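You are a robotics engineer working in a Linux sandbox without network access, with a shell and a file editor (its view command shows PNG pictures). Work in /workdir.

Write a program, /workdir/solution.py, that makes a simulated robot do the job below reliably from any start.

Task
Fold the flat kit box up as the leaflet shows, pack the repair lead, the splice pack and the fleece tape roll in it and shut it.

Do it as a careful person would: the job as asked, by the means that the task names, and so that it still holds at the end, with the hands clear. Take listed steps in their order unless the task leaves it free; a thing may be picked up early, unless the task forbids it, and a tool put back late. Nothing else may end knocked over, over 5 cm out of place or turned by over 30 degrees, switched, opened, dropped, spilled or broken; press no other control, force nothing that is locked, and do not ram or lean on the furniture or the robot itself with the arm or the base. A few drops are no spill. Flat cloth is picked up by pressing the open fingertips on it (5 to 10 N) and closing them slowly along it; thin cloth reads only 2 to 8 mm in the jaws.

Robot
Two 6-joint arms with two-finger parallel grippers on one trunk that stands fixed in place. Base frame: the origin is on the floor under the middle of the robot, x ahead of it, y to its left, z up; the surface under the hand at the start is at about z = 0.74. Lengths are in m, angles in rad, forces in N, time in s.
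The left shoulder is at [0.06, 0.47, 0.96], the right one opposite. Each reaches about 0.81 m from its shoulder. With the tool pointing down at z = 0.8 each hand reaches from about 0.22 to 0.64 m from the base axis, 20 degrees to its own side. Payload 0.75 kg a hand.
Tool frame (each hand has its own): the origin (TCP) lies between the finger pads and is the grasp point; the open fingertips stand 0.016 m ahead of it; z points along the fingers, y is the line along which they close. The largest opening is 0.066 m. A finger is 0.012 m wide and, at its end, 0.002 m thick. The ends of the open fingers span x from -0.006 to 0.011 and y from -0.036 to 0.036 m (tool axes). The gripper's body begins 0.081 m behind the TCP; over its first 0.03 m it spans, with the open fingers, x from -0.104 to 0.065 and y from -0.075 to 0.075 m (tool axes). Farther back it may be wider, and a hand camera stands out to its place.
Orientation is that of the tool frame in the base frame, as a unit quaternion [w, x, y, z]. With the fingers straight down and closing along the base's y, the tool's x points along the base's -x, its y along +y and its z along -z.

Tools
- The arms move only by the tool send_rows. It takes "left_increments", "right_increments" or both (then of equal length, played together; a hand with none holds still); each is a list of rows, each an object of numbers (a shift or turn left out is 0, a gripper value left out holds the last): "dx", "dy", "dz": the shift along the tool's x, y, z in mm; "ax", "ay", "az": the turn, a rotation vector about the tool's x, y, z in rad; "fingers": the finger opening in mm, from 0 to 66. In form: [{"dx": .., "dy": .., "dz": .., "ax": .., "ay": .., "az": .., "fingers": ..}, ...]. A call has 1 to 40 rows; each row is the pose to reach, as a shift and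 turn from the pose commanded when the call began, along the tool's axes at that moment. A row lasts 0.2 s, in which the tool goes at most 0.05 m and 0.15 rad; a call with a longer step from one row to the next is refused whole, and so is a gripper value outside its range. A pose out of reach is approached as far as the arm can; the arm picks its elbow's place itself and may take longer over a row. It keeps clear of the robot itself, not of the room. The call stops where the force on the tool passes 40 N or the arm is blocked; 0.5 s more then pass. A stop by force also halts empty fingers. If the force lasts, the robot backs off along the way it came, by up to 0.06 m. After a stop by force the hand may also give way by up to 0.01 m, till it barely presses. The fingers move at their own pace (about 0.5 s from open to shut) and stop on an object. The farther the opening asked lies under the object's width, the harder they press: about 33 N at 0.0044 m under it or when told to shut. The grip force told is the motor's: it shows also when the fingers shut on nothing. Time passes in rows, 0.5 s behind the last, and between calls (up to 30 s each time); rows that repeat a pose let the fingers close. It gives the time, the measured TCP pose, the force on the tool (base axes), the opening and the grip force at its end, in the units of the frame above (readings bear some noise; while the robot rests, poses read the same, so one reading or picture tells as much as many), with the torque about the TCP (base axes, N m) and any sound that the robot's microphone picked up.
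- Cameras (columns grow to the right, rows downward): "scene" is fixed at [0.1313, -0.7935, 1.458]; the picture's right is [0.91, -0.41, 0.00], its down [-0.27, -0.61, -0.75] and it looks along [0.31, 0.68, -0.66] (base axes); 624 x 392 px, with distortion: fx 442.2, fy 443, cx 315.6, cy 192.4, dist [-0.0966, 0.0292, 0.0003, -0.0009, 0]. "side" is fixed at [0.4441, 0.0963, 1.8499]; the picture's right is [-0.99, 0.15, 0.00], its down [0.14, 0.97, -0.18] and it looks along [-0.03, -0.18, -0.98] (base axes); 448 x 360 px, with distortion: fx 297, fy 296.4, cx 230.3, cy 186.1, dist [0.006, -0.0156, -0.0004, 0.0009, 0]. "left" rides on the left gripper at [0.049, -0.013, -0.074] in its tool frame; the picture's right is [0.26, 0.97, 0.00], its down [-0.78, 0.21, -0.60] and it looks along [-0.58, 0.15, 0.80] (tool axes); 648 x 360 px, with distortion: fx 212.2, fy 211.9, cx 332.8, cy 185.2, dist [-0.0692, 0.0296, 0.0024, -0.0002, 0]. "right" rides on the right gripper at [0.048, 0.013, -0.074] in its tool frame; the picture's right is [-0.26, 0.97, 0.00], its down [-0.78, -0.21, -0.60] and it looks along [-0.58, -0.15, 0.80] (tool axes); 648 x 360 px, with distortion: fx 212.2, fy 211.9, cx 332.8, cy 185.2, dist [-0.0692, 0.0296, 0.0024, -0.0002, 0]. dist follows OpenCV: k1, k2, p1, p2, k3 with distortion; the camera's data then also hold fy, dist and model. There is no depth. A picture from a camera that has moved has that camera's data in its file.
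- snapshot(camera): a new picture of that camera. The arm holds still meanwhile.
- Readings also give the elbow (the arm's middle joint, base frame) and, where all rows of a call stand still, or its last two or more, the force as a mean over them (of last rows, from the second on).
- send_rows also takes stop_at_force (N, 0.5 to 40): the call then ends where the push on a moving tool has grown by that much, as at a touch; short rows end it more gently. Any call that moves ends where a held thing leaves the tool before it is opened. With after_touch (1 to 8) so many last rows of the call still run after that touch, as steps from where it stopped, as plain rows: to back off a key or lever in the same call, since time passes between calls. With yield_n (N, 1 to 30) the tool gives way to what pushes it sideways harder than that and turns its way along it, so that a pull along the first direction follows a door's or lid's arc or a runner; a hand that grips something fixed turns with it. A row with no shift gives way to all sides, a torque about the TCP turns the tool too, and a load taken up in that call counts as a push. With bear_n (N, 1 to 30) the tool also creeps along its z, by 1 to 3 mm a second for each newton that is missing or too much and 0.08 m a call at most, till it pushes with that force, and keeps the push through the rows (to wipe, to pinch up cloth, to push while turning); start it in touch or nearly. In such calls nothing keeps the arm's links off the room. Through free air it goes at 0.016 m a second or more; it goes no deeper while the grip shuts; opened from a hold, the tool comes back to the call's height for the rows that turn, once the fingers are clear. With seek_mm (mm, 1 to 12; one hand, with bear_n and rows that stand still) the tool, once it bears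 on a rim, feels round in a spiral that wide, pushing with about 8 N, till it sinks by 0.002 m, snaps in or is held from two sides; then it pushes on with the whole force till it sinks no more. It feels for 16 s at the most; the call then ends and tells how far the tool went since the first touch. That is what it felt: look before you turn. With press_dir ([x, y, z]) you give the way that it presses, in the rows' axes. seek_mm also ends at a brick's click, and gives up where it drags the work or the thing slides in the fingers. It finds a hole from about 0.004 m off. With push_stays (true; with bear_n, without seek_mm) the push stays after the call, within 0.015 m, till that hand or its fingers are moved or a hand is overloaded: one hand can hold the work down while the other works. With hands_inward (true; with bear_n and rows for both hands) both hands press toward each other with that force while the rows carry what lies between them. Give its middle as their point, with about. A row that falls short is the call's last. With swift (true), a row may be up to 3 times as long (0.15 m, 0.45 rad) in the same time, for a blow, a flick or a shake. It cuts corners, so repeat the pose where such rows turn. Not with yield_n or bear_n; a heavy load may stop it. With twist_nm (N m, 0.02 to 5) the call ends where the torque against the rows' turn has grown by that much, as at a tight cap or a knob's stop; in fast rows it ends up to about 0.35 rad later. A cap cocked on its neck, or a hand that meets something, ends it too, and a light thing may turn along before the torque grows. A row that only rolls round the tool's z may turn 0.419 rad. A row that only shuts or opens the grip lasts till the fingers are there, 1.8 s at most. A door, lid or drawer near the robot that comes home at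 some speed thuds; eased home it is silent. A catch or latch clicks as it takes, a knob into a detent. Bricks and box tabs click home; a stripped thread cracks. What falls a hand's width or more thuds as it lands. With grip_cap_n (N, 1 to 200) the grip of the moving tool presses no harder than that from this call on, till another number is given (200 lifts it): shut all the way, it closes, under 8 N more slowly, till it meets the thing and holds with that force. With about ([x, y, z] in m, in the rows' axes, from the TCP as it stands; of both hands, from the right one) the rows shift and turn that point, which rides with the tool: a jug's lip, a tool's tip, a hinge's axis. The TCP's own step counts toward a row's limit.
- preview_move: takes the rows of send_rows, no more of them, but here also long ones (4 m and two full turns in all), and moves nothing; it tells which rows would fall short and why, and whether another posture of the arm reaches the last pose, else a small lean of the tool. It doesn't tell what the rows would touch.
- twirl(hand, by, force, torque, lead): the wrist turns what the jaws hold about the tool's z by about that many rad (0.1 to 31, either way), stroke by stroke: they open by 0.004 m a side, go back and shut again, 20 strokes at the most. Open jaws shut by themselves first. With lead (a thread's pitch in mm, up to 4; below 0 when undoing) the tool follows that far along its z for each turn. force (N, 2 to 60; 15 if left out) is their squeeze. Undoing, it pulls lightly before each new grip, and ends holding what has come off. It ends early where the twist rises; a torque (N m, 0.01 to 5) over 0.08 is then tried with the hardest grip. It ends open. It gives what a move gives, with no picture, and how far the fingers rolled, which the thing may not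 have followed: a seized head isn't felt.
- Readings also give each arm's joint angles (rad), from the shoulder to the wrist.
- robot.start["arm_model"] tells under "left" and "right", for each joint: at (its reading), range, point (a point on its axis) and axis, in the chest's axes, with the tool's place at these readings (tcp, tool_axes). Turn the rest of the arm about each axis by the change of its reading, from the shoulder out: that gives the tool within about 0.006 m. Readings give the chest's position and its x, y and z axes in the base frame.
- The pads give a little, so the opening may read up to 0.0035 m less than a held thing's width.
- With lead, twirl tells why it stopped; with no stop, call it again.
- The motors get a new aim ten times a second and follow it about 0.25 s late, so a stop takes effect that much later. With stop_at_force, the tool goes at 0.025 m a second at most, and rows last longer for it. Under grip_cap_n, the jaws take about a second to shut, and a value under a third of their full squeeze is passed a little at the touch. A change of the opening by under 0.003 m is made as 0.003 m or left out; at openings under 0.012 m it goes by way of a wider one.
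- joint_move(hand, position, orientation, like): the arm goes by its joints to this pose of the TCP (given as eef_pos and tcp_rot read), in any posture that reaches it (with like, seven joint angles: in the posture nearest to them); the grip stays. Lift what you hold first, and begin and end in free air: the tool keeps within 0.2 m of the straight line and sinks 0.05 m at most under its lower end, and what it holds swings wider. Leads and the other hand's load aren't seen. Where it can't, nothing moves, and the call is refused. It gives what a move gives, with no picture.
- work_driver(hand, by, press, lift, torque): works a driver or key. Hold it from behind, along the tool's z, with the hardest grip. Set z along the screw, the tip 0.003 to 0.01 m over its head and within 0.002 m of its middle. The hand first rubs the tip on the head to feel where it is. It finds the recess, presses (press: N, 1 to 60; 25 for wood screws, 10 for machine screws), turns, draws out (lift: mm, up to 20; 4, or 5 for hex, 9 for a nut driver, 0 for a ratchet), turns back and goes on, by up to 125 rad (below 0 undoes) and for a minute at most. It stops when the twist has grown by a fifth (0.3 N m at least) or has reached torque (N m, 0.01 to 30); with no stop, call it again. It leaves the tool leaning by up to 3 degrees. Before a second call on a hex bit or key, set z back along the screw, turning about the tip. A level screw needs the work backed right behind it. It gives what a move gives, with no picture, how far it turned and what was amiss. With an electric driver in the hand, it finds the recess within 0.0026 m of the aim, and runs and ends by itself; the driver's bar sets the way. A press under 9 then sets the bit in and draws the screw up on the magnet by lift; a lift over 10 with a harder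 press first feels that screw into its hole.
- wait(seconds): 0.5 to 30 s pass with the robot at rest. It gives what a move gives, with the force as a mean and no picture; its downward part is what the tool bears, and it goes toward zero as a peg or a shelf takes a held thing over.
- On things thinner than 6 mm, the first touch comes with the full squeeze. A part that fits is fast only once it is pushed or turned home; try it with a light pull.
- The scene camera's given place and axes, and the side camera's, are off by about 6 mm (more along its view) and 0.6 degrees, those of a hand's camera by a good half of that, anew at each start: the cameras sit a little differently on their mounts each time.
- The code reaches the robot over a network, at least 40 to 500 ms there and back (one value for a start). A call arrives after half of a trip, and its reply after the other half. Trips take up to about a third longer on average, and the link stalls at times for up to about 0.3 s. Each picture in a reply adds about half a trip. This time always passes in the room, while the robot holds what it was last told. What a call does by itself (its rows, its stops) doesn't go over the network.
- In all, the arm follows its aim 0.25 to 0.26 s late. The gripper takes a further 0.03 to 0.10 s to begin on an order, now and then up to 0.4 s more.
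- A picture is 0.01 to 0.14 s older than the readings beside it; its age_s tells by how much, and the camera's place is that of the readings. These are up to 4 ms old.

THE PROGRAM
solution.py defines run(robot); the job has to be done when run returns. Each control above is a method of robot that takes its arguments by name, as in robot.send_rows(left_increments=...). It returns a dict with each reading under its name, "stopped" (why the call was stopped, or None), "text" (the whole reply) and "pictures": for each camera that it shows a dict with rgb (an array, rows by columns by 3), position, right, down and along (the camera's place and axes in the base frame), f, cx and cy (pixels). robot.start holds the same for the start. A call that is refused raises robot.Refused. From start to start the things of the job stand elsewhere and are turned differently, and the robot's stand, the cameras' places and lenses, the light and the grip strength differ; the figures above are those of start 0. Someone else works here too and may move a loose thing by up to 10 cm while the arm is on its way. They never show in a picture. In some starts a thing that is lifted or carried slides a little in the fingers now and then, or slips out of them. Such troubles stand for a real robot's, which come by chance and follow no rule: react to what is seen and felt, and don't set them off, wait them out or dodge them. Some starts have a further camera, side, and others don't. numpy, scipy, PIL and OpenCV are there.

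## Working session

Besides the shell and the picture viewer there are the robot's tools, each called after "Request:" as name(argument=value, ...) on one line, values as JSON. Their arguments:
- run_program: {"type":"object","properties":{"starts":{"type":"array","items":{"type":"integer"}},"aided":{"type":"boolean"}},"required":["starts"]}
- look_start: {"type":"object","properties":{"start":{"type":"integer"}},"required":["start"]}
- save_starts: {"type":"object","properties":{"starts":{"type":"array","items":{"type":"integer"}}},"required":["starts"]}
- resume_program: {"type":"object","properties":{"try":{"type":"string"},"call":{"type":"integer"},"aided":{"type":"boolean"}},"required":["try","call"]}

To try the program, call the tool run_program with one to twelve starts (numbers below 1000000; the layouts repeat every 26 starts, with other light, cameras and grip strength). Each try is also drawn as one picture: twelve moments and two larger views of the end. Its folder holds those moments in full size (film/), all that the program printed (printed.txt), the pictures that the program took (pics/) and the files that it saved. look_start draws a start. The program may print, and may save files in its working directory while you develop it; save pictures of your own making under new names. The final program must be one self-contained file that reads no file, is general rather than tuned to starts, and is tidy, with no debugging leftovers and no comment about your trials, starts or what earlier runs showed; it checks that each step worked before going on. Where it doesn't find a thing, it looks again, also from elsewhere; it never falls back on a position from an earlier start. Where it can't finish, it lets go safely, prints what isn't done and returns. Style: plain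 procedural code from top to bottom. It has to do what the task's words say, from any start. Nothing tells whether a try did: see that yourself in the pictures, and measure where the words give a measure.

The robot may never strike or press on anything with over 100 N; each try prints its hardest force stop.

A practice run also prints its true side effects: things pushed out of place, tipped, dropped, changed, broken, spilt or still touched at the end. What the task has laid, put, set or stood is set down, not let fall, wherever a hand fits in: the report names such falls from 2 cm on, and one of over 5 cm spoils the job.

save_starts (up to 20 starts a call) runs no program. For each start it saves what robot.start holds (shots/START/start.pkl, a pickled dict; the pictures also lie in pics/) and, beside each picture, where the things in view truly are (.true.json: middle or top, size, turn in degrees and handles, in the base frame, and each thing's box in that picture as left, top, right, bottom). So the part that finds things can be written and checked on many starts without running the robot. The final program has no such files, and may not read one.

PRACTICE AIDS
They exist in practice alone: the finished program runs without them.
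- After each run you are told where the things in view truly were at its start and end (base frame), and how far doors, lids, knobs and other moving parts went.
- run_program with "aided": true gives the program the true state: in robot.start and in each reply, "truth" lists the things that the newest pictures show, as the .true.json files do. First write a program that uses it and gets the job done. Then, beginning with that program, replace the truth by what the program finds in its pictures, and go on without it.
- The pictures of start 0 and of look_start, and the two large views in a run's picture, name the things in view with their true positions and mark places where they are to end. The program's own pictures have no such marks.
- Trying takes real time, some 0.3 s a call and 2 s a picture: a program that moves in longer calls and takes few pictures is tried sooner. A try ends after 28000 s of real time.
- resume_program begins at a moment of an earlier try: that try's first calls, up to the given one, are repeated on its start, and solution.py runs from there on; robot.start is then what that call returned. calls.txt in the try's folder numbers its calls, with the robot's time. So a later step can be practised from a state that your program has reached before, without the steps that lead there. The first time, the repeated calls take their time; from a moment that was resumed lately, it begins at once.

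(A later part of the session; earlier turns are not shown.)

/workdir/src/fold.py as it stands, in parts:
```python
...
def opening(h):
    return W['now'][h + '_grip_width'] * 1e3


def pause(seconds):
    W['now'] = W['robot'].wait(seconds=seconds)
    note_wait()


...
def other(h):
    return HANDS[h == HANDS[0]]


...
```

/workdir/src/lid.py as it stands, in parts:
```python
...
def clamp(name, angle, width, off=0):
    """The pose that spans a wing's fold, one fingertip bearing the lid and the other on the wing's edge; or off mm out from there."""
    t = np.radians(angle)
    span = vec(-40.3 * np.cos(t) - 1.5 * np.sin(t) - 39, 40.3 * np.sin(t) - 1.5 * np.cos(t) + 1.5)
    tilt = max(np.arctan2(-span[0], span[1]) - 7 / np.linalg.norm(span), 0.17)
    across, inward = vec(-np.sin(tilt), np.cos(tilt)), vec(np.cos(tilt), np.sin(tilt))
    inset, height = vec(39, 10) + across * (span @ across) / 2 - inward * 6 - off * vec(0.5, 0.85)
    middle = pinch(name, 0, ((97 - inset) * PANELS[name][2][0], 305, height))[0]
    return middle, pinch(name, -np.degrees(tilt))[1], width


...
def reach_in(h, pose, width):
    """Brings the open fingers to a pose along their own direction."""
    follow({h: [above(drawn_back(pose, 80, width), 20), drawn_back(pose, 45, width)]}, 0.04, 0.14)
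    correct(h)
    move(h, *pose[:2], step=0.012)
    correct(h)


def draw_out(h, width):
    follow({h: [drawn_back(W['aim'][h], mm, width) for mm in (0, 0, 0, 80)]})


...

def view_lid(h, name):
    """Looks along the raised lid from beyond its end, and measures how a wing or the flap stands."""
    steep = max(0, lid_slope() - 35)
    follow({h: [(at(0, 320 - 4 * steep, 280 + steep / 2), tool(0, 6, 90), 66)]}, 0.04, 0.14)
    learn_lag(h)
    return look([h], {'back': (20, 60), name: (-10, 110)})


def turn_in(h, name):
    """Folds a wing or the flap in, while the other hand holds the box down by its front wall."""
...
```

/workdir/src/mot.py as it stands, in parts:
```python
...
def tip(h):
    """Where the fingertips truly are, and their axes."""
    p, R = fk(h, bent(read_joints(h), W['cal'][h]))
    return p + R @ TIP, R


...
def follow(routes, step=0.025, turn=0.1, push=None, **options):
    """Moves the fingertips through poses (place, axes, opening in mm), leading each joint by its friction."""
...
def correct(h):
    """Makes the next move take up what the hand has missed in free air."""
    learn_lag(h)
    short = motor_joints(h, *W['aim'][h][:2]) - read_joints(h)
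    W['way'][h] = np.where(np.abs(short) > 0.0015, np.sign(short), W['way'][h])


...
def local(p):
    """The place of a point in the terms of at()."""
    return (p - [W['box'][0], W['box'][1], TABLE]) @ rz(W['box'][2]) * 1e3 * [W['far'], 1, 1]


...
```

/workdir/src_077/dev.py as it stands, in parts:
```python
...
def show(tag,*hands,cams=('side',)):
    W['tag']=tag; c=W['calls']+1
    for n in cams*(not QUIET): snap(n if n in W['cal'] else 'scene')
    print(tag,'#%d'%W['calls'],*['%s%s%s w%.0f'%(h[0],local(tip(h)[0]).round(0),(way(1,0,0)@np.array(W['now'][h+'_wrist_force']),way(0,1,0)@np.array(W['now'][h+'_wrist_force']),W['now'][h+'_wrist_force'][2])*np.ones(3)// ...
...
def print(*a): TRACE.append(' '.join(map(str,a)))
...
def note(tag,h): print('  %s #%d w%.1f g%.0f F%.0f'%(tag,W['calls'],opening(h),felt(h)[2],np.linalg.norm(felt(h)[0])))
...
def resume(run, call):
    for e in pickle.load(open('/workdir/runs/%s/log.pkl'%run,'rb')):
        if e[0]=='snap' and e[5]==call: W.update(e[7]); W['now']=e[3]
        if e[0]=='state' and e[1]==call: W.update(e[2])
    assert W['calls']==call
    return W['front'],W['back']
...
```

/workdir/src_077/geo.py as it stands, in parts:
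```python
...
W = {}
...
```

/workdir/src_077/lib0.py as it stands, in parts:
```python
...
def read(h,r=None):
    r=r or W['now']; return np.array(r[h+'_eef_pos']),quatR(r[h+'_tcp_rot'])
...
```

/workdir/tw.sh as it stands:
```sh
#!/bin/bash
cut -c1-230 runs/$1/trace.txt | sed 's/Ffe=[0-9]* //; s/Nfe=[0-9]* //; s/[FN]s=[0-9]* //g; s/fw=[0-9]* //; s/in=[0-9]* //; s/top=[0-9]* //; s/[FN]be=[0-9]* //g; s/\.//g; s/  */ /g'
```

```bash
cd /workdir && for s in 10 1 4; do echo "## $s"; ./tw.sh 090_start$s | sed -n '/== 2/,/== 3/p' | head -40; done
```

```text
## 10
== 2 fold the sides up #63 t77
fit #66 q062 438 -49 07 d-2 -0 -03
 bench -48 #85 w660 g0 F19
 prise -5 -14 P25 #86 w596 g13 F27
 prise 8 -22 P25 #87 w587 g14 F29
 prise 22 -105 P25 #88 w495 g13 F38
 call 89 stopped in row 1 (right hand): force at 40 N 
 prise 42 -88 P15 #89 w486 g0 F4
fit #94 q064 447 -47 14 d-2 -0 04 nesi 11/0?
fit #105 q061 436 -50 07 d-2 -0 -03
 bench -48 #124 w660 g2 F21
 prise -5 -12 P27 #125 w605 g12 F30
 prise 8 -26 P27 #126 w590 g16 F35
 call 127 stopped in row 6 (right hand): force at 40 N 
 prise 22 -64 P26 #127 w543 g0 F9
fit #132 q062 439 -49 06 d-2 -0 -04 nesi 18/0?
 resync [ 0 0 0 -34 0 25] #142 w658 g0 F11
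 lift #145 w660 g1 F15
 top #151 w660 g1 F18
 resync [ 0 0 0 14 0 -15] #154 w658 g0 F9
fit #158 q069 435 -43 04 d-2 -1 04 nesi 90/88 nefrea -15/-13 nebaea -14/-13
fit #169 q058 409 -50 03 d-1 -1 03
 wall #175 w18 g32 F13
 lever #181 w20 g33 F32
fit #190 q060 410 -51 -05 d-2 -1 -05 fasi 20/-0?
 lift #203 w660 g0 F31
 top #210 w660 g2 F16
fit #217 q060 406 -48 -10 d-1 -1 -00 fasi 93/92 fafrea -33/-31 fabaea -31/-31
== True Fbe=-31 Ffe=-31 Flw=1 Nbe=-13 Nfe=-13 |407 -47 742 -1 t0
== 3 fold the ears in #218 t288
## 1
== 2 fold the sides up #74 t92
fit #77 q069 438 49 1777 d-4 1 -03
 bench -18 #87 w659 g0 F20
 prise -2 -33 P25 #88 w577 g13 F32
 prise 8 -36 P25 #89 w573 g15 F35
 prise 22 -46 P24 #90 w554 g13 F37
 prise 42 -227 P15 #91 w347 g0 F23
fit #97 q069 445 49 1788 d-4 2 -02 nesi 13/0?
fit #108 q069 434 50 1793 d-3 2 03
 bench -18 #118 w659 g0 F18
 prise -2 -25 P27 #119 w597 g12 F27
 prise 8 -35 P27 #120 w585 g14 F33
 call 121 stopped in row 6 (left hand): force at 40 N 
 prise 22 -56 P27 #121 w554 g0 F1
fit #126 q071 434 51 1797 d-4 2 -03 nesi 16/0?
 resync [ 0 0 0 42 0 -55] #135 w659 g0 F4
 lift #139 w659 g0 F11
 top #146 w659 g0 F17
fit #153 q064 429 44 1801 d-4 2 01 nesi 88/87 nefrea -14/-12 nebaea -10/-12
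 NEAR 12 call 161
fit #164 q067 407 49 1798 d-3 2 -02
 wall #170 w20 g33 F10
 lever #176 w20 g33 F32
fit #185 q064 407 49 1800 d-4 2 -00 fasi 25/0?
 lift #198 w659 g0 F30
 top #205 w659 g0 F15
fit #212 q066 401 45 1804 d-4 2 04 fasi 89/89 fafrea -20/-19 fabaea -20/-19
== True Fbe=-19 Ffe=-19 Flw=1 Nbe=-12 Nfe=-12 |405 43 742 -180 t0
== 3 fold the ears in #213 t294
## 4
== 2 fold the sides up #81 t105
fit #84 q069 431 53 1798 d-3 -1 -02
 bench -22 #95 w650 g0 F23
 prise -2 -06 P25 #96 w604 g15 F25
 prise 8 -12 P25 #97 w597 g15 F36
 prise 22 -214 P23 #98 w386 g0 F23
fit #104 q070 438 55 1803 d-3 0 03 nesi 11/0?
 bench -32 #118 w660 g0 F19
 prise -3 -77 P27 #119 w541 g14 F34
 call 120 stopped in row 3 (left hand): force at 40 N 
 prise 8 -46 P27 #120 w571 g1 F7
fit #125 q070 438 54 1803 d-4 -0 03 nesi 9/0?
 bench -25 #137 w657 g0 F18
 prise -2 -19 P23 #138 w597 g13 F27
 prise 8 -28 P23 #139 w587 g13 F30
 prise 22 -153 P23 #140 w452 g13 F27
 prise 42 -139 P17 #141 w439 g14 F31
fit #147 q069 448 55 1803 d-4 -0 03 nesi 24/0?
fit #158 q069 432 51 1798 d-4 -0 -02
 resync [ 0 0 0 14 0 -19] #167 w653 g0 F6
 resync [ 0 0 0 32 0 -31] #168 w653 g0 F3
 lift #171 w660 g1 F14
 top #178 w660 g1 F15
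 resync [ 0 0 0 -21 0 25] #181 w653 g0 F8
fit #185 q068 428 43 1801 d-3 1 01 nesi 85/86 nefrea -10/-8 nebaea -9/-8
fit #196 q070 405 49 1801 d-3 -1 01
 wall #202 w20 g25 F13
 lever #208 w20 g25 F27
fit #217 q067 403 51 1796 d-3 -0 -04 fasi 23/0?
 lift #230 w660 g0 F27
 top #237 w660 g0 F18
fit #244 q072 398 49 1807 d-2 -0 -03 fasi 94/93 fafrea -36/-35 fabaea -34/-35
== True Fbe=-35 Ffe=-35 Flw=1 Nbe=-8 Nfe=-8 |400 49 741 -179 t0
== 3 fold the ears in #245 t332
```

```bash
cd /workdir && for s in 10 1 2 8 20; do echo "## $s"; ./tw.sh 090_start$s | sed -n '/== 6/,/== 7/p' | grep -E "lock|crimp|wi |== T"; done; ls runs/090_start10; cat an_z.py | head -60
```

```text
## 10
fit #392 q055 403 3 -01 d-1 2 -01 ba 36/36 fawi 0/1?
fit #401 q057 401 -1 02 d-2 -2 02 ba 34/36 fawi 82/1?
 lock #405 w506 g1 F10
crimp #410 l[ 71 264 130][4 0 4] w18 r[ -4 -96 9][ 4 5 12] w9 |403 1 741 0 t0
fit #415 q057 392 1 45 d-1 0 05 ba 36/37 fawi 84/1?
 lock #419 w530 g1 F12
crimp #423 l[ 71 259 134][ 6 -1 5] w19 r[ -5 -99 9][ 4 4 14] w9 |393 1 741 4 t0
fit #428 q057 386 0 61 d-2 0 01 ba 36/37 fawi 85/1?
 lock #432 w484 g1 F11
crimp #434 l[ 69 256 138][ 5 -1 4] w19 r[ -2 -98 9][-1 0 12] w9 |388 0 741 6 t0
fit #439 q057 385 2 75 d-0 1 05 ba 37/38 fawi 89/1?
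fit #444 q063 402 0 -189 d-2 1 01 ba 35/36 newi 0/0?
fit #453 q063 403 2 -192 d-2 2 -02 ba 34/36 newi 84/0?
 lock #457 w631 g10 F3
crimp #461 l[-61 261 134][-10 -2 3] w19 r[ -2 -100 9][ 1 2 10] w8 |405 0 741 -19 t0
fit #466 q064 402 -1 -194 d-2 -1 -04 ba 36/37 newi 94/0?
== True Flw=86 Nlw=94 flap=60 lid=-2 |406 3 741 -1 t0
## 1
fit #391 q068 402 -1 1803 d-2 1 03 ba 35/36 fawi 2/1?
fit #400 q074 403 -0 1801 d-0 2 01 ba 33/34 fawi 81/1?
 lock #404 w597 g10 F11
crimp #408 r[ 64 264 121][ 5 -2 1] w20 l[ -2 -98 12][-2 -3 10] w8 |403 -2 742 -180 t0
fit #413 q070 401 0 1797 d-1 1 -03 ba 33/35 fawi 89/1?
fit #418 q072 399 -1 1980 d-3 -0 -00 ba 33/35 newi 2/0?
fit #427 q067 400 1 1981 d-1 2 01 ba 31/32 newi 81/0?
 lock #431 w616 g10 F6
crimp #435 r[-58 268 127][-4 -2 4] w18 l[ -1 -98 12][-1 -1 12] w8 |401 -1 741 -162 t0
fit #440 q067 401 2 1992 d-2 2 02 ba 32/34 newi 94/0?
== True Flw=89 Nlw=93 flap=61 lid=-2 |405 -2 741 -179 t0
## 2
fit #412 q075 399 -6 1794 d4 -5 -06 ba 36/36 fawi -1/1?
fit #421 q076 398 -1 1794 d5 1 04 ba 33/36 fawi 81/1?
 lock #425 w612 g10 F12
crimp #429 r[ 65 266 121][ 6 -2 -1] w20 l[ -0 -96 12][-5 -2 10] w8 |393 -2 741 179 t0
fit #434 q076 397 -4 1794 d4 -3 -06 ba 34/36 fawi 89/1?
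fit #439 q078 399 -1 1975 d5 -3 -05 ba 34/35 newi 2/0?
fit #448 q075 401 -2 1975 d7 -3 -05 ba 34/34 newi 84/0?
 lock #452 w629 g10 F1
crimp #454 r[-60 264 130][-10 -4 3] w20 l[ -2 -99 12][ 0 -1 13] w8 |394 1 741 -162 t0
fit #459 q078 398 0 1975 d4 -1 -05 ba 33/35 newi 95/0?
== True Flw=87 Nlw=94 flap=60 lid=-1 |397 5 741 180 t0
## 8
fit #395 q077 400 -2 -02 d3 0 -02 ba 36/36 fawi 0/1?
fit #404 q078 400 -3 -01 d4 -3 -01 ba 34/36 fawi 81/1?
 lock #408 w604 g9 F14
crimp #412 l[ 66 263 124][ 9 -2 -2] w18 r[ -1 -95 12][-2 -3 10] w8 |396 0 741 0 t0
fit #417 q080 398 -1 -00 d3 -1 -00 ba 34/36 fawi 94/1?
fit #422 q076 400 -1 -180 d4 1 -00 ba 34/36 newi 0/0?
fit #431 q074 400 -1 -181 d4 -1 -01 ba 32/32 newi 82/0?
 lock #435 w636 g10 F4
crimp #439 l[-58 267 128][-2 -3 2] w18 r[ 0 -98 11][ 1 3 13] w8 |396 0 741 -18 t0
fit #444 q074 400 -2 -184 d4 -2 06 ba 32/34 newi 94/0?
== True Flw=92 Nlw=95 flap=61 lid=-1 |398 0 741 -1 t0
## 20
fit #382 q077 399 -1 -01 d4 -1 -01 ba 36/36 fawi 0/1?
fit #391 q077 399 -1 00 d5 -2 00 ba 33/34 fawi 81/1?
 lock #395 w608 g10 F12
crimp #399 l[ 64 264 121][10 -2 0] w18 r[ 0 -98 10][ 6 8 14] w8 |394 1 741 0 t0
fit #404 q079 398 -0 05 d5 -1 05 ba 35/36 fawi 94/1?
fit #409 q084 400 -2 -180 d6 -1 00 ba 34/35 newi 0/0?
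fit #418 q080 400 -2 -183 d5 -1 -03 ba 34/34 newi 83/0?
 lock #422 w636 g9 F3
crimp #424 l[-60 264 132][-12 -7 2] w34 r[ 1 -98 10][ 0 0 13] w8 |395 -1 741 -18 t0
fit #429 q081 398 -0 -179 d5 -1 01 ba 33/35 newi 90/0?
== True Flw=92 Nlw=89 flap=60 lid=-1 |396 -1 741 0 t0
calls.txt
film
film.png
log.pkl
pics
printed.txt
solution.py
trace.txt
import sys
exec(''.join(open('/workdir/src/%s.py'%n).read() for n in 'geo cal mot trk see fold lid pack job dev'.split()))
L=pickle.load(open('runs/%s/log.pkl'%sys.argv[1],'rb'))
for e in L:
    if e[0]=='snap' and e[6] and e[6].startswith(tuple(sys.argv[2:])):
        W.update(e[7]); W['now']=e[3]; h=W['back']; T=W['truth']
        for n in ('back','lid','flap','near wing','far wing'):
            t=T.get(tname(n))
            if t: W['fold'][n]=t['now']
        Tn,s=frames(box_state()); k=NAMES.index('lid'); M=Tn[k]*1e3
        p,R=tip(h); q=M.T@(p-s[k])*1e3; y=M.T@R[:,1]; y*=np.sign(y[2]); sg=np.sign(q[0]); w=opening(h)
        name='far wing' if sg>0 else 'near wing'; th=np.radians(W['fold'][name])
        U,Lo=q+y*w/2,q-y*w/2
        E=np.array([-40.3*np.cos(th),40.3*np.sin(th)]); psi=np.arctan2(y[0]*sg,y[2]); t=np.array([np.cos(psi),np.sin(psi)])
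        u=np.array([97-sg*U[0],U[2]])
        _print(e[6],e[5],name[0],'th %.0f psi %.0f sum %.0f w %.0f g%.0f'%(np.degrees(th),np.degrees(psi),np.degrees(th+psi),w,felt(h)[2]),'U',u.round(),'L',np.round([97-sg*Lo[0],Lo[2]]),'b %.0f'%q[1],'edge on finger %.0f'%((E-u)@t),'M %.2f'%(felt(h)[1]@M[:,1]*sg), 'q6 %.2f'%read_joints(h)[5])
```

```bash
cd /workdir && cat b.sh && cat > src/t7.py <<'E'
def crimp(h, name):
    start = W['fold'][name]
    reach_in(h, clamp(name, start, 66, 26), 66)
    show('c_out', h, cams=(h,))
    follow({h: [clamp(name, start, 66)]}, step=0.006)
    show('c_in', h, cams=(h,'side'))
    print('  miss', (local(tip(h)[0])-local(W['aim'][h][0])).round(1))
    follow({h: [clamp(name, start, 48)] * 4}, grip_cap_n=12)
    show('c_lock', h, cams=(h,'side'))
    for part in np.split(np.linspace(start, 156, 16), 4):
        follow({h: [clamp(name, angle, 19) for angle in part]}, step=0.004, turn=0.06)
        show('c_go', h, cams=(h,))
        print('  miss', (local(tip(h)[0])-local(W['aim'][h][0])).round(1))
    follow({h: [clamp(name, 156, 19)] * 4}, grip_cap_n=200)
    show('c_end', h, other(h), cams=(h,'side'))
    pause(10)
    W['fold'][name] = 93
    follow({h: [clamp(name, angle, 176 - angle) for angle in np.linspace(156, 110, 6)] + [clamp(name, 110, 66, 22)]}, step=0.008)
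    draw_out(h, 66)

def main():
    holder, h = resume('090_start10', 401)
    crimp(h, 'far wing')
    view_lid(h, 'far wing')
E
./b.sh src/t7.py; sed -n 398,412p runs/090_start10/calls.txt | cut -c1-150; cat sheet.py
```

```text
#!/bin/bash
cd /workdir; cat src/geo.py src/cal.py src/mot.py src/trk.py src/see.py src/fold.py src/lid.py src/pack.py src/job.py src/dev.py > solution.py
if [ -f "$1" ]; then cat "$1" >> solution.py; else printf 'def main():\n    %s\n' "$1" >> solution.py; fi; python3 -m py_compile solution.py
398 639.4 s send_rows
399 641.6 s send_rows
400 643.5 s send_rows
401 643.6 s snapshot
402 649.2 s send_rows
403 650.6 s send_rows
404 652.2 s send_rows
405 654.0 s send_rows
406 658.9 s send_rows
407 660.2 s send_rows
408 661.5 s send_rows
409 664.3 s send_rows
410 665.7 s send_rows
411 676.3 s wait
412 679.2 s send_rows
import sys,pickle,cv2,numpy as np
# usage: sheet.py run [camera filter] [first call] [last call] -> v/a.jpg
L=pickle.load(open(sys.argv[1]+'/log.pkl','rb'))
cams=sys.argv[2].split(',') if len(sys.argv)>2 else None
calls=[int(x) for x in sys.argv[3].split(',')] if len(sys.argv)>3 and ',' in sys.argv[3] else None
lo,hi=(int(x) for x in sys.argv[3].split('-')) if len(sys.argv)>3 and '-' in sys.argv[3] else (0,9999)
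cols=int(sys.argv[4]) if len(sys.argv)>4 else 2
ims=[]
for e in L:
    if e[0]=='snap' and (not cams or cams==['all'] or e[1] in cams) and lo<=e[5]<=hi and (not calls or e[5] in calls):
        im=np.ascontiguousarray(e[2]['rgb'][...,::-1]); c=np.zeros((392,648,3),np.uint8); c[:im.shape[0],:im.shape[1]]=im
        cv2.putText(c,'%d %s %s'%(e[5],e[1],e[6]),(4,385),0,0.6,(0,255,255),2); ims.append(c)
while len(ims)%cols: ims.append(ims[0]*0)
S=np.vstack([np.hstack(ims[i:i+cols]) for i in range(0,len(ims),cols)])
if S.shape[1]>1500: S=cv2.resize(S,None,fx=1500/S.shape[1],fy=1500/S.shape[1],interpolation=cv2.INTER_AREA)
cv2.imwrite('v/a.jpg',S); print(S.shape)
```

Request:
resume_program(try="090_start10", call=401, aided=true)

```text
start 10: the program ran to its end; ended at 689 s after 28 calls; force stops 2, the hardest at 40 N; side effects: kit box front is still touched; kit box inner is still touched; picture: runs/091_start10/film.png
truly, at the start (base frame, m): flat kit box middle [0.495, -0.048, 0.741], turned 5.0 degrees; repair lead middle [0.441, 0.443, 0.75], turned -164.0 degrees; flat kit box inside top [0.495, -0.046, 0.743], turned 5.0 degrees; splice pack middle [0.644, 0.406, 0.751], turned 166.0 degrees; fleece tape roll middle [0.535, -0.428, 0.749], turned -154.0 degrees; flat kit box left lid wing middle [0.36, 0.192, 0.741], turned to 0.0 degrees (shut 90.0, open 0.0); flat kit box left front ear middle [0.38, -0.185, 0.741], turned to -0.0 degrees (shut 90.0, open 0.0); flat kit box left side middle [0.37, -0.058, 0.741], turned to 0.0 degrees (shut 90.0, open 0.0); flat kit box lid middle [0.476, 0.197, 0.741], turned to 0.0 degrees (shut 90.0, open 0.0); flat kit box lid flap middle [0.467, 0.313, 0.741], turned to 0.0 degrees (shut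 90.0, open 0.0); flat kit box left back ear middle [0.36, 0.067, 0.741], turned to 0.0 degrees (shut 90.0, open 0.0); flat kit box back wall middle [0.485, 0.077, 0.741], turned to -0.0 degrees (shut 90.0, open 0.0); flat kit box front wall middle [0.505, -0.173, 0.741], turned to -0.0 degrees (shut 90.0, open 0.0); flat kit box wall top middle [0.507, -0.201, 0.741], turned to -0.0 degrees (shut 90.0, open 0.0); flat kit box inner wall middle [0.509, -0.228, 0.741], turned to 0.0 degrees (shut 90.0, open 0.0); flat kit box right lid wing middle [0.591, 0.21, 0.741], turned to 0.0 degrees (shut 90.0, open 0.0)
truly, at the end (base frame, m): flat kit box middle [0.392, 0.001, 0.741], turned 5.0 degrees; repair lead middle [0.441, 0.443, 0.75], turned -164.0 degrees; flat kit box inside top [0.392, 0.003, 0.743], turned 5.0 degrees; splice pack middle [0.581, 0.537, 0.751], turned 90.0 degrees; fleece tape roll middle [0.535, -0.428, 0.749], turned -154.0 degrees; flat kit box front wall middle [0.4, -0.1, 0.766], turned to 90.0 degrees (shut 90.0, open 0.0); flat kit box inner wall middle [0.4, -0.094, 0.767], turned to 97.9 degrees (shut 90.0, open 0.0); flat kit box wall top middle [0.4, -0.097, 0.79], turned to 82.7 degrees (shut 90.0, open 0.0); flat kit box right side middle [0.493, 0.009, 0.766], turned to 90.5 degrees (shut 90.0, open 0.0); flat kit box left side middle [0.291, -0.007, 0.766], turned to 90.7 degrees (shut 90.0, open 0.0); flat kit box lid flap middle [0.367, 0.312, 0.895], turned to -1.3 degrees (shut 90.0, open 0.0); flat kit box right back ear middle [0.458, 0.103, 0.765], turned to 94.7 degrees (shut 90.0, open 0.0); flat kit box left back ear middle [0.31, 0.092, 0.765], turned to 91.7 degrees (shut 90.0, open 0.0); flat kit box back wall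 middle [0.382, 0.121, 0.756], turned to 37.1 degrees (shut 90.0, open 0.0); flat kit box right lid wing middle [0.474, 0.218, 0.845], turned to 82.4 degrees (shut 90.0, open 0.0); flat kit box lid middle [0.374, 0.218, 0.827], turned to -1.0 degrees (shut 90.0, open 0.0)
truly, parts that move: flat kit box left lid wing turns from 90 (shut) to 0 (open) degrees: 0 at the start, 0 to 0.2 on the way, 0.1 at the end; flat kit box left front ear turns from 90 (shut) to 0 (open) degrees: -0 at the start, -29.7 to 139.1 on the way, 89.6 at the end; flat kit box left side turns from 90 (shut) to 0 (open) degrees: 0 at the start, 0 to 147.1 on the way, 90.7 at the end; flat kit box lid turns from 90 (shut) to 0 (open) degrees: 0 at the start, -2.1 to 14.2 on the way, -1 at the end; flat kit box lid flap turns from 90 (shut) to 0 (open) degrees: 0 at the start, -7.2 to 2 on the way, -1.3 at the end; flat kit box left back ear turns from 90 (shut) to 0 (open) degrees: 0 at the start, -29.6 to 156.2 on the way, 91.7 at the end; flat kit box back wall turns from 90 (shut) to 0 (open) degrees: -0 at the start, -0.9 to 37.1 on the way, 37.1 at the end; flat kit box front wall turns from 90 (shut) to 0 (open) degrees: -0 at the start, -0.1 to 90.6 on the way, 90 at the end
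```

```bash
cd /workdir && ./tw.sh 091_start10; python3 an_z.py 091_start10 c_; python3 sheet.py runs/091_start10 left 400-430 3
```

```text
c_out #404 l[ 92 261 117][8 0 2] w66 Flw=80 flap=-1 lid=-2 |403 1 741 0 t0
c_in #407 l[ 86 255 138][18 -1 -8] w66 Flw=80 flap=-1 lid=-2 |403 1 741 0 t0
 miss [ 28 13 -15]
c_lock #410 l[ 85 254 139][16 -1 -8] w48 Flw=93 flap=-1 lid=-1 |403 1 742 0 t0
c_go #412 l[ 79 257 139][ 6 0 -2] w19 Flw=123 flap=-1 lid=-1 |400 1 742 2 t0
 miss [ 07 33 -12]
c_go #417 l[ 75 258 140][11 -1 -8] w18 Flw=95 flap=-1 |394 1 742 4 t0
 miss [34 37 11]
c_go #419 l[ 71 262 136][ 8 0 -7] w18 Flw=95 flap=-1 |392 1 741 5 t0
 miss [46 54 02]
c_go #421 l[ 70 264 132][ 8 -1 4] w18 Flw=95 flap=-1 |392 1 741 5 t0
 miss [49 42 14]
c_end #424 l[ 70 265 131][ 7 -1 2] w18 r[ -4 -96 10][-2 -2 12] w9 Flw=95 flap=-1 lid=-1 |392 1 741 5 t0
fit #429 q056 391 1 48 d-1 0 -02 ba 37/37 fawi 84/95?
c_out 404 f th 80 psi 42 sum 122 w 66 g0 U [-17.  30.] L [ 27. -19.] b 298 edge on finger 15 M -0.05 q6 0.18
c_in 406 f th 80 psi 42 sum 123 w 66 g0 U [-11.  48.] L [33. -0.] b 305 edge on finger -3 M -0.11 q6 0.21
c_in 407 f th 80 psi 42 sum 123 w 66 g0 U [-11.  48.] L [33. -0.] b 305 edge on finger -3 M -0.11 q6 0.21
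c_lock 409 f th 93 psi 42 sum 135 w 48 g1 U [-5. 42.] L [28.  7.] b 305 edge on finger 3 M -0.04 q6 0.21
c_lock 410 f th 93 psi 42 sum 135 w 48 g1 U [-5. 42.] L [28.  7.] b 305 edge on finger 3 M -0.04 q6 0.21
c_go 412 f th 123 psi 34 sum 157 w 19 g4 U [13. 30.] L [24. 14.] b 308 edge on finger 10 M 0.10 q6 0.08
c_go 417 f th 95 psi 21 sum 116 w 18 g0 U [19. 31.] L [25. 14.] b 309 edge on finger -11 M 0.11 q6 -0.08
c_go 419 f th 95 psi 9 sum 104 w 18 g0 U [24. 26.] L [27.  8.] b 310 edge on finger -18 M 0.13 q6 -0.25
c_go 421 f th 95 psi 9 sum 104 w 18 g0 U [25. 22.] L [28.  3.] b 310 edge on finger -18 M 0.01 q6 -0.27
c_end 423 f th 95 psi 9 sum 104 w 18 g0 U [25. 21.] L [28.  3.] b 310 edge on finger -18 M 0.08 q6 -0.27
c_end 424 f th 95 psi 9 sum 104 w 18 g0 U [25. 21.] L [28.  3.] b 310 edge on finger -18 M 0.08 q6 -0.27
c_end 429 f th 95 psi 89 sum 184 w 66 g0 U [59. 98.] L [125.  97.] b 449 edge on finger -59 M 0.36 q6 -1.03
(907, 1500, 3)
```

View /workdir/v/a.jpg

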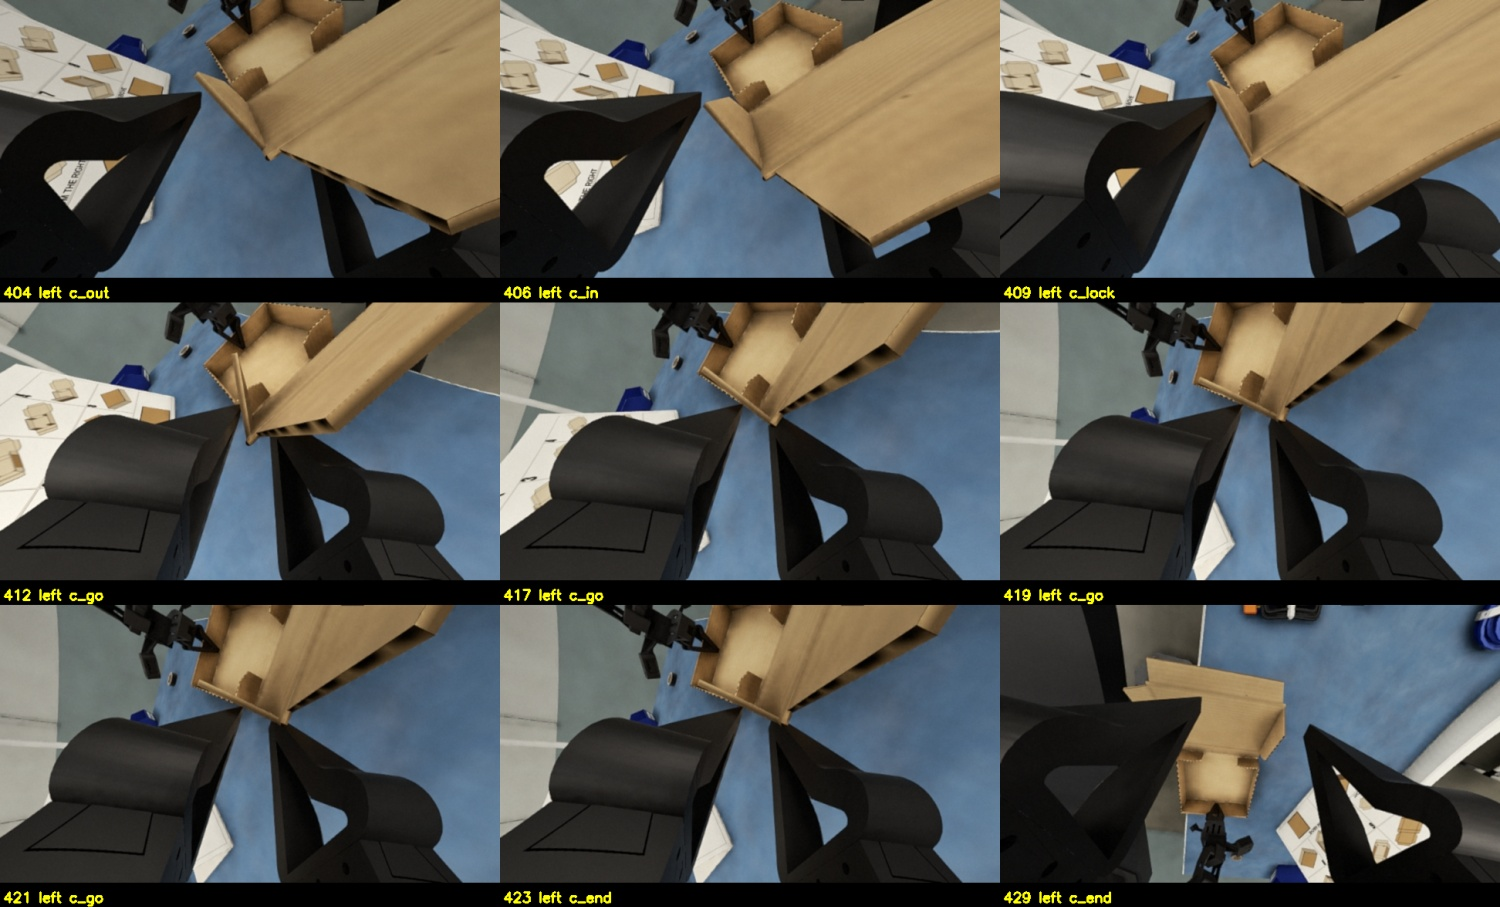

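```bash
cd /workdir && python3 - <<'E'
s=open('src/lid.py').read()
old=s[s.index('def crimp(h, name):'):s.index('def view_lid')]
new='''def crimp(h, name):
    """Squeezes a standing wing far over toward the lid, so that it springs back to a right angle."""
    start = W['fold'][name]
    reach_in(h, clamp(name, start, 66, 26), 66)
    for off in (0, -7, -14):
        for ahead in (8, 0):
            follow({h: [clamp(name, start, 66, off + ahead)] * 2}, step=0.006)
            correct(h)
        follow({h: [clamp(name, start, 48, off)] * 4}, grip_cap_n=12)
        note('lock %s' % (local(tip(h)[0]) - local(W['aim'][h][0])).round(1), h)
        if opening(h) > 55:
            break
    follow({h: [clamp(name, angle, 19, off) for angle in np.linspace(start, 156, 16)]}, step=0.004, turn=0.06)
    follow({h: [clamp(name, 156, 19, off)] * 4}, grip_cap_n=200)
    show('crimp %s' % (local(tip(h)[0]) - local(W['aim'][h][0])).round(1), h, other(h))
    pause(10)
    W['fold'][name] = 93
    follow({h: [clamp(name, angle, 176 - angle, off) for angle in np.linspace(156, 110, 6)] + [clamp(name, 110, 66, 22)]}, step=0.008)
    draw_out(h, 66)


'''
open('src/lid.py','w').write(s.replace(old,new))
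E
cat > src/t8.py <<'E'
def main():
    import glob
    for run,call in (('090_start10',401),('090_start4',438),('090_start2',421),('090_start1',400),('090_start20',391),('090_start8',404)):
        L=[e for e in pickle.load(open('/workdir/runs/%s/log.pkl'%run,'rb')) if e[0]=='snap' and e[5]==call]
        if abs(L[0][3]['clock']-W['now']['clock'])<0.6 and np.abs(np.array(L[0][3]['left_eef_pos'])-W['now']['left_eef_pos']).max()<0.001: break
    holder, h = resume(run, call)
    for name in ('far wing','near wing'):
        turn_in(h, name)
E
./b.sh src/t8.py
```

```text
(no output)
```

Request:
resume_program(try="090_start10", call=401, aided=true)

```text
start 10: the program ran to its end; ended at 801 s after 62 calls; force stops 0; side effects: kit box front is still touched; kit box inner is still touched; picture: runs/092_start10/film.png
truly, at the start (base frame, m): flat kit box middle [0.495, -0.048, 0.741], turned 5.0 degrees; repair lead middle [0.441, 0.443, 0.75], turned -164.0 degrees; flat kit box inside top [0.495, -0.046, 0.743], turned 5.0 degrees; splice pack middle [0.644, 0.406, 0.751], turned 166.0 degrees; fleece tape roll middle [0.535, -0.428, 0.749], turned -154.0 degrees; flat kit box left lid wing middle [0.36, 0.192, 0.741], turned to 0.0 degrees (shut 90.0, open 0.0); flat kit box left front ear middle [0.38, -0.185, 0.741], turned to -0.0 degrees (shut 90.0, open 0.0); flat kit box left side middle [0.37, -0.058, 0.741], turned to 0.0 degrees (shut 90.0, open 0.0); flat kit box lid middle [0.476, 0.197, 0.741], turned to 0.0 degrees (shut 90.0, open 0.0); flat kit box lid flap middle [0.467, 0.313, 0.741], turned to 0.0 degrees (shut 90.0, open 0.0); flat kit box left back ear middle [0.36, 0.067, 0.741], turned to 0.0 degrees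 (shut 90.0, open 0.0); flat kit box back wall middle [0.485, 0.077, 0.741], turned to -0.0 degrees (shut 90.0, open 0.0); flat kit box front wall middle [0.505, -0.173, 0.741], turned to -0.0 degrees (shut 90.0, open 0.0); flat kit box wall top middle [0.507, -0.201, 0.741], turned to -0.0 degrees (shut 90.0, open 0.0); flat kit box inner wall middle [0.509, -0.228, 0.741], turned to 0.0 degrees (shut 90.0, open 0.0); flat kit box right lid wing middle [0.591, 0.21, 0.741], turned to 0.0 degrees (shut 90.0, open 0.0)
truly, at the end (base frame, m): flat kit box middle [0.408, 0.002, 0.744], turned -20.0 degrees; repair lead middle [0.441, 0.443, 0.75], turned -164.0 degrees; flat kit box inside top [0.408, 0.003, 0.746], turned -20.0 degrees; splice pack middle [0.581, 0.537, 0.751], turned 90.0 degrees; fleece tape roll middle [0.535, -0.428, 0.749], turned -154.0 degrees; flat kit box front wall middle [0.374, -0.094, 0.769], turned to 89.5 degrees (shut 90.0, open 0.0); flat kit box inner wall middle [0.376, -0.088, 0.77], turned to 96.7 degrees (shut 90.0, open 0.0); flat kit box wall top middle [0.375, -0.091, 0.793], turned to 83.9 degrees (shut 90.0, open 0.0); flat kit box right side middle [0.503, -0.032, 0.769], turned to 90.4 degrees (shut 90.0, open 0.0); flat kit box lid flap middle [0.512, 0.296, 0.898], turned to -1.3 degrees (shut 90.0, open 0.0); flat kit box left side middle [0.312, 0.035, 0.769], turned to 90.6 degrees (shut 90.0, open 0.0); flat kit box right back ear middle [0.51, 0.067, 0.768], turned to 94.6 degrees (shut 90.0, open 0.0); flat kit box left back ear middle [0.37, 0.118, 0.768], turned to 91.6 degrees (shut 90.0, open 0.0); flat kit box back wall middle [0.448, 0.115, 0.759], turned to 37.4 degrees (shut 90.0, open 0.0); flat kit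 box lid middle [0.48, 0.207, 0.83], turned to -1.2 degrees (shut 90.0, open 0.0); flat kit box right lid wing middle [0.568, 0.167, 0.847], turned to 92.5 degrees (shut 90.0, open 0.0)
truly, parts that move: flat kit box left lid wing turns from 90 (shut) to 0 (open) degrees: 0 at the start, -0.4 to 154.2 on the way, 92.3 at the end; flat kit box left front ear turns from 90 (shut) to 0 (open) degrees: -0 at the start, -0 to -0 on the way, -0 at the end; flat kit box left side turns from 90 (shut) to 0 (open) degrees: 0 at the start, 0 to 90.8 on the way, 90.6 at the end; flat kit box lid turns from 90 (shut) to 0 (open) degrees: 0 at the start, -3.9 to 0 on the way, -1.2 at the end; flat kit box lid flap turns from 90 (shut) to 0 (open) degrees: 0 at the start, -4.9 to 0 on the way, -1.3 at the end; flat kit box left back ear turns from 90 (shut) to 0 (open) degrees: 0 at the start, 0 to 91.8 on the way, 91.6 at the end; flat kit box back wall turns from 90 (shut) to 0 (open) degrees: -0 at the start, -0 to 40.7 on the way, 37.4 at the end; flat kit box front wall turns from 90 (shut) to 0 (open) degrees: -0 at the start, -0 to 90.4 on the way, 89.5 at the end
```

```bash
cd /workdir && ./tw.sh 092_start10
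```

```text
fit #405 q058 401 2 01 d-2 1 01 ba 35/36 fawi 83/80
 lock [-22 -06 07] #410 w594 g10 F14
crimp [-03 38 -46] #415 l[ 65 262 128][ 7 -1 2] w19 r[ -3 -101 9][ 9 11 11] w8 Flw=155 bw=37 flap=-1 lid=-1 |402 1 741 0 t0
fit #420 q059 401 -1 05 d-1 -1 05 ba 34/36 fawi 93/93
 resync [ 0 -1 13 0 -0 0] #424 w656 g0 F21
fit #425 q064 400 -1 -181 d-2 1 -01 ba 34/35 newi -1/0?
pinch #429 l[-127 275 117][ 8 -1 -10] w2 r[ -2 -99 10][ 1 0 14] w8 bw=34 flap=-1 lid=-2 |403 -2 742 -18 t1
swing #431 l[-69 264 141][-17 -6 -3] w2 r[ -2 -98 10][ 0 0 13] w8 Flw=93 Nlw=137 flap=-5 lid=-4 |404 -1 745 -19 t2
fit #436 q062 401 1 -182 d-2 1 -02 ba 33/34 newi 83/137?
 lock [15 0 34] #441 w605 g8 F16
crimp [23 16 22] #444 l[-63 263 131][-12 -2 5] w19 r[ -0 -101 9][ 0 0 13] w8 Flw=93 Nlw=131 flap=-1 lid=-1 |409 -3 741 -22 t0
fit #449 q065 407 -2 -220 d-2 2 00 ba 37/38 newi 83/81
 lock [09 02 28] #454 w594 g9 F10
crimp [-04 07 -03] #457 l[-66 253 139][-14 -4 2] w20 r[ -1 -100 9][ 0 1 13] w8 Flw=92 Nlw=154 bw=41 flap=-1 |409 -4 741 -22 t0
fit #462 q063 407 -3 -220 d-3 1 -00 ba 37/38 newi 94/92
```

```bash
cd /workdir && sed -i 's/inset, height = vec(39, 10) + across/inset, height = vec(42, 10) + across/' src/lid.py && ./b.sh src/t8.py && cat > w6.sh <<'E'
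#!/bin/bash
for d in "$@"; do echo "## $d"; ./tw.sh $d | grep -E "lock|crimp|wi |call" | sed 's/fit #[0-9]* //; s/flap=[-0-9]* //; s/lid=[-0-9]* //' ; done
E
chmod +x w6.sh
```

```text
(no output)
```

Request:
resume_program(try="090_start10", call=401, aided=true)

```text
start 10: the program ran to its end; ended at 849 s after 79 calls; force stops 0; side effects: kit box front is still touched; kit box inner is still touched; picture: runs/093_start10/film.png
truly, at the start (base frame, m): flat kit box middle [0.495, -0.048, 0.741], turned 5.0 degrees; repair lead middle [0.441, 0.443, 0.75], turned -164.0 degrees; flat kit box inside top [0.495, -0.046, 0.743], turned 5.0 degrees; splice pack middle [0.644, 0.406, 0.751], turned 166.0 degrees; fleece tape roll middle [0.535, -0.428, 0.749], turned -154.0 degrees; flat kit box left lid wing middle [0.36, 0.192, 0.741], turned to 0.0 degrees (shut 90.0, open 0.0); flat kit box left front ear middle [0.38, -0.185, 0.741], turned to -0.0 degrees (shut 90.0, open 0.0); flat kit box left side middle [0.37, -0.058, 0.741], turned to 0.0 degrees (shut 90.0, open 0.0); flat kit box lid middle [0.476, 0.197, 0.741], turned to 0.0 degrees (shut 90.0, open 0.0); flat kit box lid flap middle [0.467, 0.313, 0.741], turned to 0.0 degrees (shut 90.0, open 0.0); flat kit box left back ear middle [0.36, 0.067, 0.741], turned to 0.0 degrees (shut 90.0, open 0.0); flat kit box back wall middle [0.485, 0.077, 0.741], turned to -0.0 degrees (shut 90.0, open 0.0); flat kit box front wall middle [0.505, -0.173, 0.741], turned to -0.0 degrees (shut 90.0, open 0.0); flat kit box wall top middle [0.507, -0.201, 0.741], turned to -0.0 degrees (shut 90.0, open 0.0); flat kit box inner wall middle [0.509, -0.228, 0.741], turned to 0.0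 degrees (shut 90.0, open 0.0); flat kit box right lid wing middle [0.591, 0.21, 0.741], turned to 0.0 degrees (shut 90.0, open 0.0)
truly, at the end (base frame, m): flat kit box middle [0.409, 0.003, 0.746], turned -20.0 degrees; repair lead middle [0.441, 0.443, 0.75], turned -164.0 degrees; flat kit box inside top [0.41, 0.005, 0.748], turned -20.0 degrees; splice pack middle [0.581, 0.537, 0.751], turned 90.0 degrees; fleece tape roll middle [0.535, -0.428, 0.749], turned -154.0 degrees; flat kit box front wall middle [0.375, -0.092, 0.771], turned to 89.5 degrees (shut 90.0, open 0.0); flat kit box inner wall middle [0.377, -0.086, 0.772], turned to 96.9 degrees (shut 90.0, open 0.0); flat kit box wall top middle [0.376, -0.089, 0.795], turned to 83.7 degrees (shut 90.0, open 0.0); flat kit box lid flap middle [0.514, 0.299, 0.898], turned to -1.3 degrees (shut 90.0, open 0.0); flat kit box right side middle [0.504, -0.03, 0.771], turned to 90.4 degrees (shut 90.0, open 0.0); flat kit box left side middle [0.314, 0.038, 0.77], turned to 90.5 degrees (shut 90.0, open 0.0); flat kit box right back ear middle [0.511, 0.069, 0.77], turned to 94.5 degrees (shut 90.0, open 0.0); flat kit box left back ear middle [0.372, 0.12, 0.769], turned to 91.6 degrees (shut 90.0, open 0.0); flat kit box back wall middle [0.45, 0.117, 0.76], turned to 37.0 degrees (shut 90.0, open 0.0); flat kit box lid middle [0.482, 0.21, 0.831], turned to -1.2 degrees (shut 90.0, open 0.0); flat kit box right lid wing middle [0.569, 0.17, 0.848], turned to 94.2 degrees (shut 90.0, open 0.0)
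truly, parts that move: flat kit box left lid wing turns from 90 (shut) to 0 (open) degrees: 0 at the start, 0 to 147.1 on the way, 87.7 at the end; flat kit box left front ear turns from 90 (shut) to 0 (open) degrees: -0 at the start, -0 to -0 on the way, -0 at the end; flat kit box left side turns from 90 (shut) to 0 (open) degrees: 0 at the start, 0 to 90.8 on the way, 90.5 at the end; flat kit box lid turns from 90 (shut) to 0 (open) degrees: 0 at the start, -2.4 to 0 on the way, -1.2 at the end; flat kit box lid flap turns from 90 (shut) to 0 (open) degrees: 0 at the start, -4.7 to 0 on the way, -1.3 at the end; flat kit box left back ear turns from 90 (shut) to 0 (open) degrees: 0 at the start, 0 to 91.8 on the way, 91.6 at the end; flat kit box back wall turns from 90 (shut) to 0 (open) degrees: -0 at the start, -0 to 42 on the way, 37 at the end; flat kit box front wall turns from 90 (shut) to 0 (open) degrees: -0 at the start, -0 to 90 on the way, 89.5 at the end
```

Request:
resume_program(try="090_start4", call=438, aided=true)

```text
start 4: the program ran to its end; ended at 872 s after 68 calls; force stops 1, the hardest at 40 N; side effects: kit box front is still touched; kit box inner is still touched; picture: runs/094_start4/film.png
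truly, at the start (base frame, m): flat kit box middle [0.429, 0.088, 0.741], turned 178.0 degrees; repair lead middle [0.377, 0.385, 0.75], turned 107.0 degrees; flat kit box inside top [0.429, 0.086, 0.743], turned 178.0 degrees; splice pack middle [0.652, 0.447, 0.751], turned -143.0 degrees; fleece tape roll middle [0.464, -0.412, 0.749], turned -22.0 degrees; flat kit box right back ear middle [0.3, -0.033, 0.741], turned to 0.0 degrees (shut 90.0, open 0.0); flat kit box back wall middle [0.425, -0.038, 0.741], turned to -0.0 degrees (shut 90.0, open 0.0); flat kit box right lid wing middle [0.305, -0.158, 0.741], turned to 0.0 degrees (shut 90.0, open 0.0); flat kit box lid middle [0.421, -0.158, 0.741], turned to 0.0 degrees (shut 90.0, open 0.0); flat kit box right side middle [0.303, 0.092, 0.741], turned to 0.0 degrees (shut 90.0, open 0.0); flat kit box inner wall middle [0.435, 0.268, 0.741], turned to 0.0 degrees (shut 90.0, open 0.0); flat kit box wall top middle [0.434, 0.241, 0.741], turned to -0.0 degrees (shut 90.0, open 0.0); flat kit box left back ear middle [0.551, -0.041, 0.741], turned to 0.0 degrees (shut 90.0, open 0.0); flat kit box left lid wing middle [0.537, -0.165, 0.741], turned to 0.0 degrees (shut 90.0, open 0.0); flat kit box front wall middle [0.433, 0.214, 0.741], turned to -0.0 degrees (shut 90.0, open 0.0); flat kit box lid flap middle [0.418, -0.274, 0.741], turned to 0.0 degrees (shut 90.0, open 0.0)
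truly, at the end (base frame, m): flat kit box middle [0.408, -0.003, 0.746], turned -162.0 degrees; repair lead middle [0.385, 0.381, 0.75], turned 0.0 degrees; flat kit box inside top [0.409, -0.005, 0.748], turned -162.0 degrees; splice pack middle [0.588, 0.441, 0.751], turned -179.0 degrees; fleece tape roll middle [0.464, -0.412, 0.749], turned -22.0 degrees; flat kit box front wall middle [0.376, 0.094, 0.769], turned to 89.6 degrees (shut 90.0, open 0.0); flat kit box inner wall middle [0.378, 0.087, 0.77], turned to 97.8 degrees (shut 90.0, open 0.0); flat kit box wall top middle [0.377, 0.091, 0.793], turned to 82.7 degrees (shut 90.0, open 0.0); flat kit box lid flap middle [0.506, -0.301, 0.9], turned to -1.4 degrees (shut 90.0, open 0.0); flat kit box left side middle [0.504, 0.029, 0.771], turned to 91.4 degrees (shut 90.0, open 0.0); flat kit box right side middle [0.312, -0.035, 0.77], turned to 90.4 degrees (shut 90.0, open 0.0); flat kit box left back ear middle [0.508, -0.071, 0.772], turned to 94.5 degrees (shut 90.0, open 0.0); flat kit box right back ear middle [0.368, -0.118, 0.771], turned to 93.4 degrees (shut 90.0, open 0.0); flat kit box lid middle [0.476, -0.211, 0.833], turned to -1.8 degrees (shut 90.0, open 0.0); flat kit box back wall middle [0.446, -0.118, 0.763], turned to 36.5 degrees (shut 90.0, open 0.0); flat kit box right lid wing middle [0.383, -0.233, 0.85], turned to 93.4 degrees (shut 90.0, open 0.0)
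truly, parts that move: flat kit box right back ear turns from 90 (shut) to 0 (open) degrees: 0 at the start, -21.5 to 157.5 on the way, 93.4 at the end; flat kit box back wall turns from 90 (shut) to 0 (open) degrees: -0 at the start, -0.5 to 38.7 on the way, 36.5 at the end; flat kit box right lid wing turns from 90 (shut) to 0 (open) degrees: 0 at the start, 0 to 156.1 on the way, 93.4 at the end; flat kit box lid turns from 90 (shut) to 0 (open) degrees: 0 at the start, -2.7 to 14.2 on the way, -1.8 at the end; flat kit box right side turns from 90 (shut) to 0 (open) degrees: 0 at the start, 0 to 143.8 on the way, 90.4 at the end; flat kit box inner wall turns from 90 (shut) to 0 (open) degrees: 0 at the start, 0 to 110.2 on the way, 97.8 at the end; flat kit box wall top turns from 90 (shut) to 0 (open) degrees: -0 at the start, -0 to 98.5 on the way, 82.7 at the end; flat kit box left back ear turns from 90 (shut) to 0 (open) degrees: 0 at the start, -69.6 to 159.5 on the way, 94.5 at the end
```

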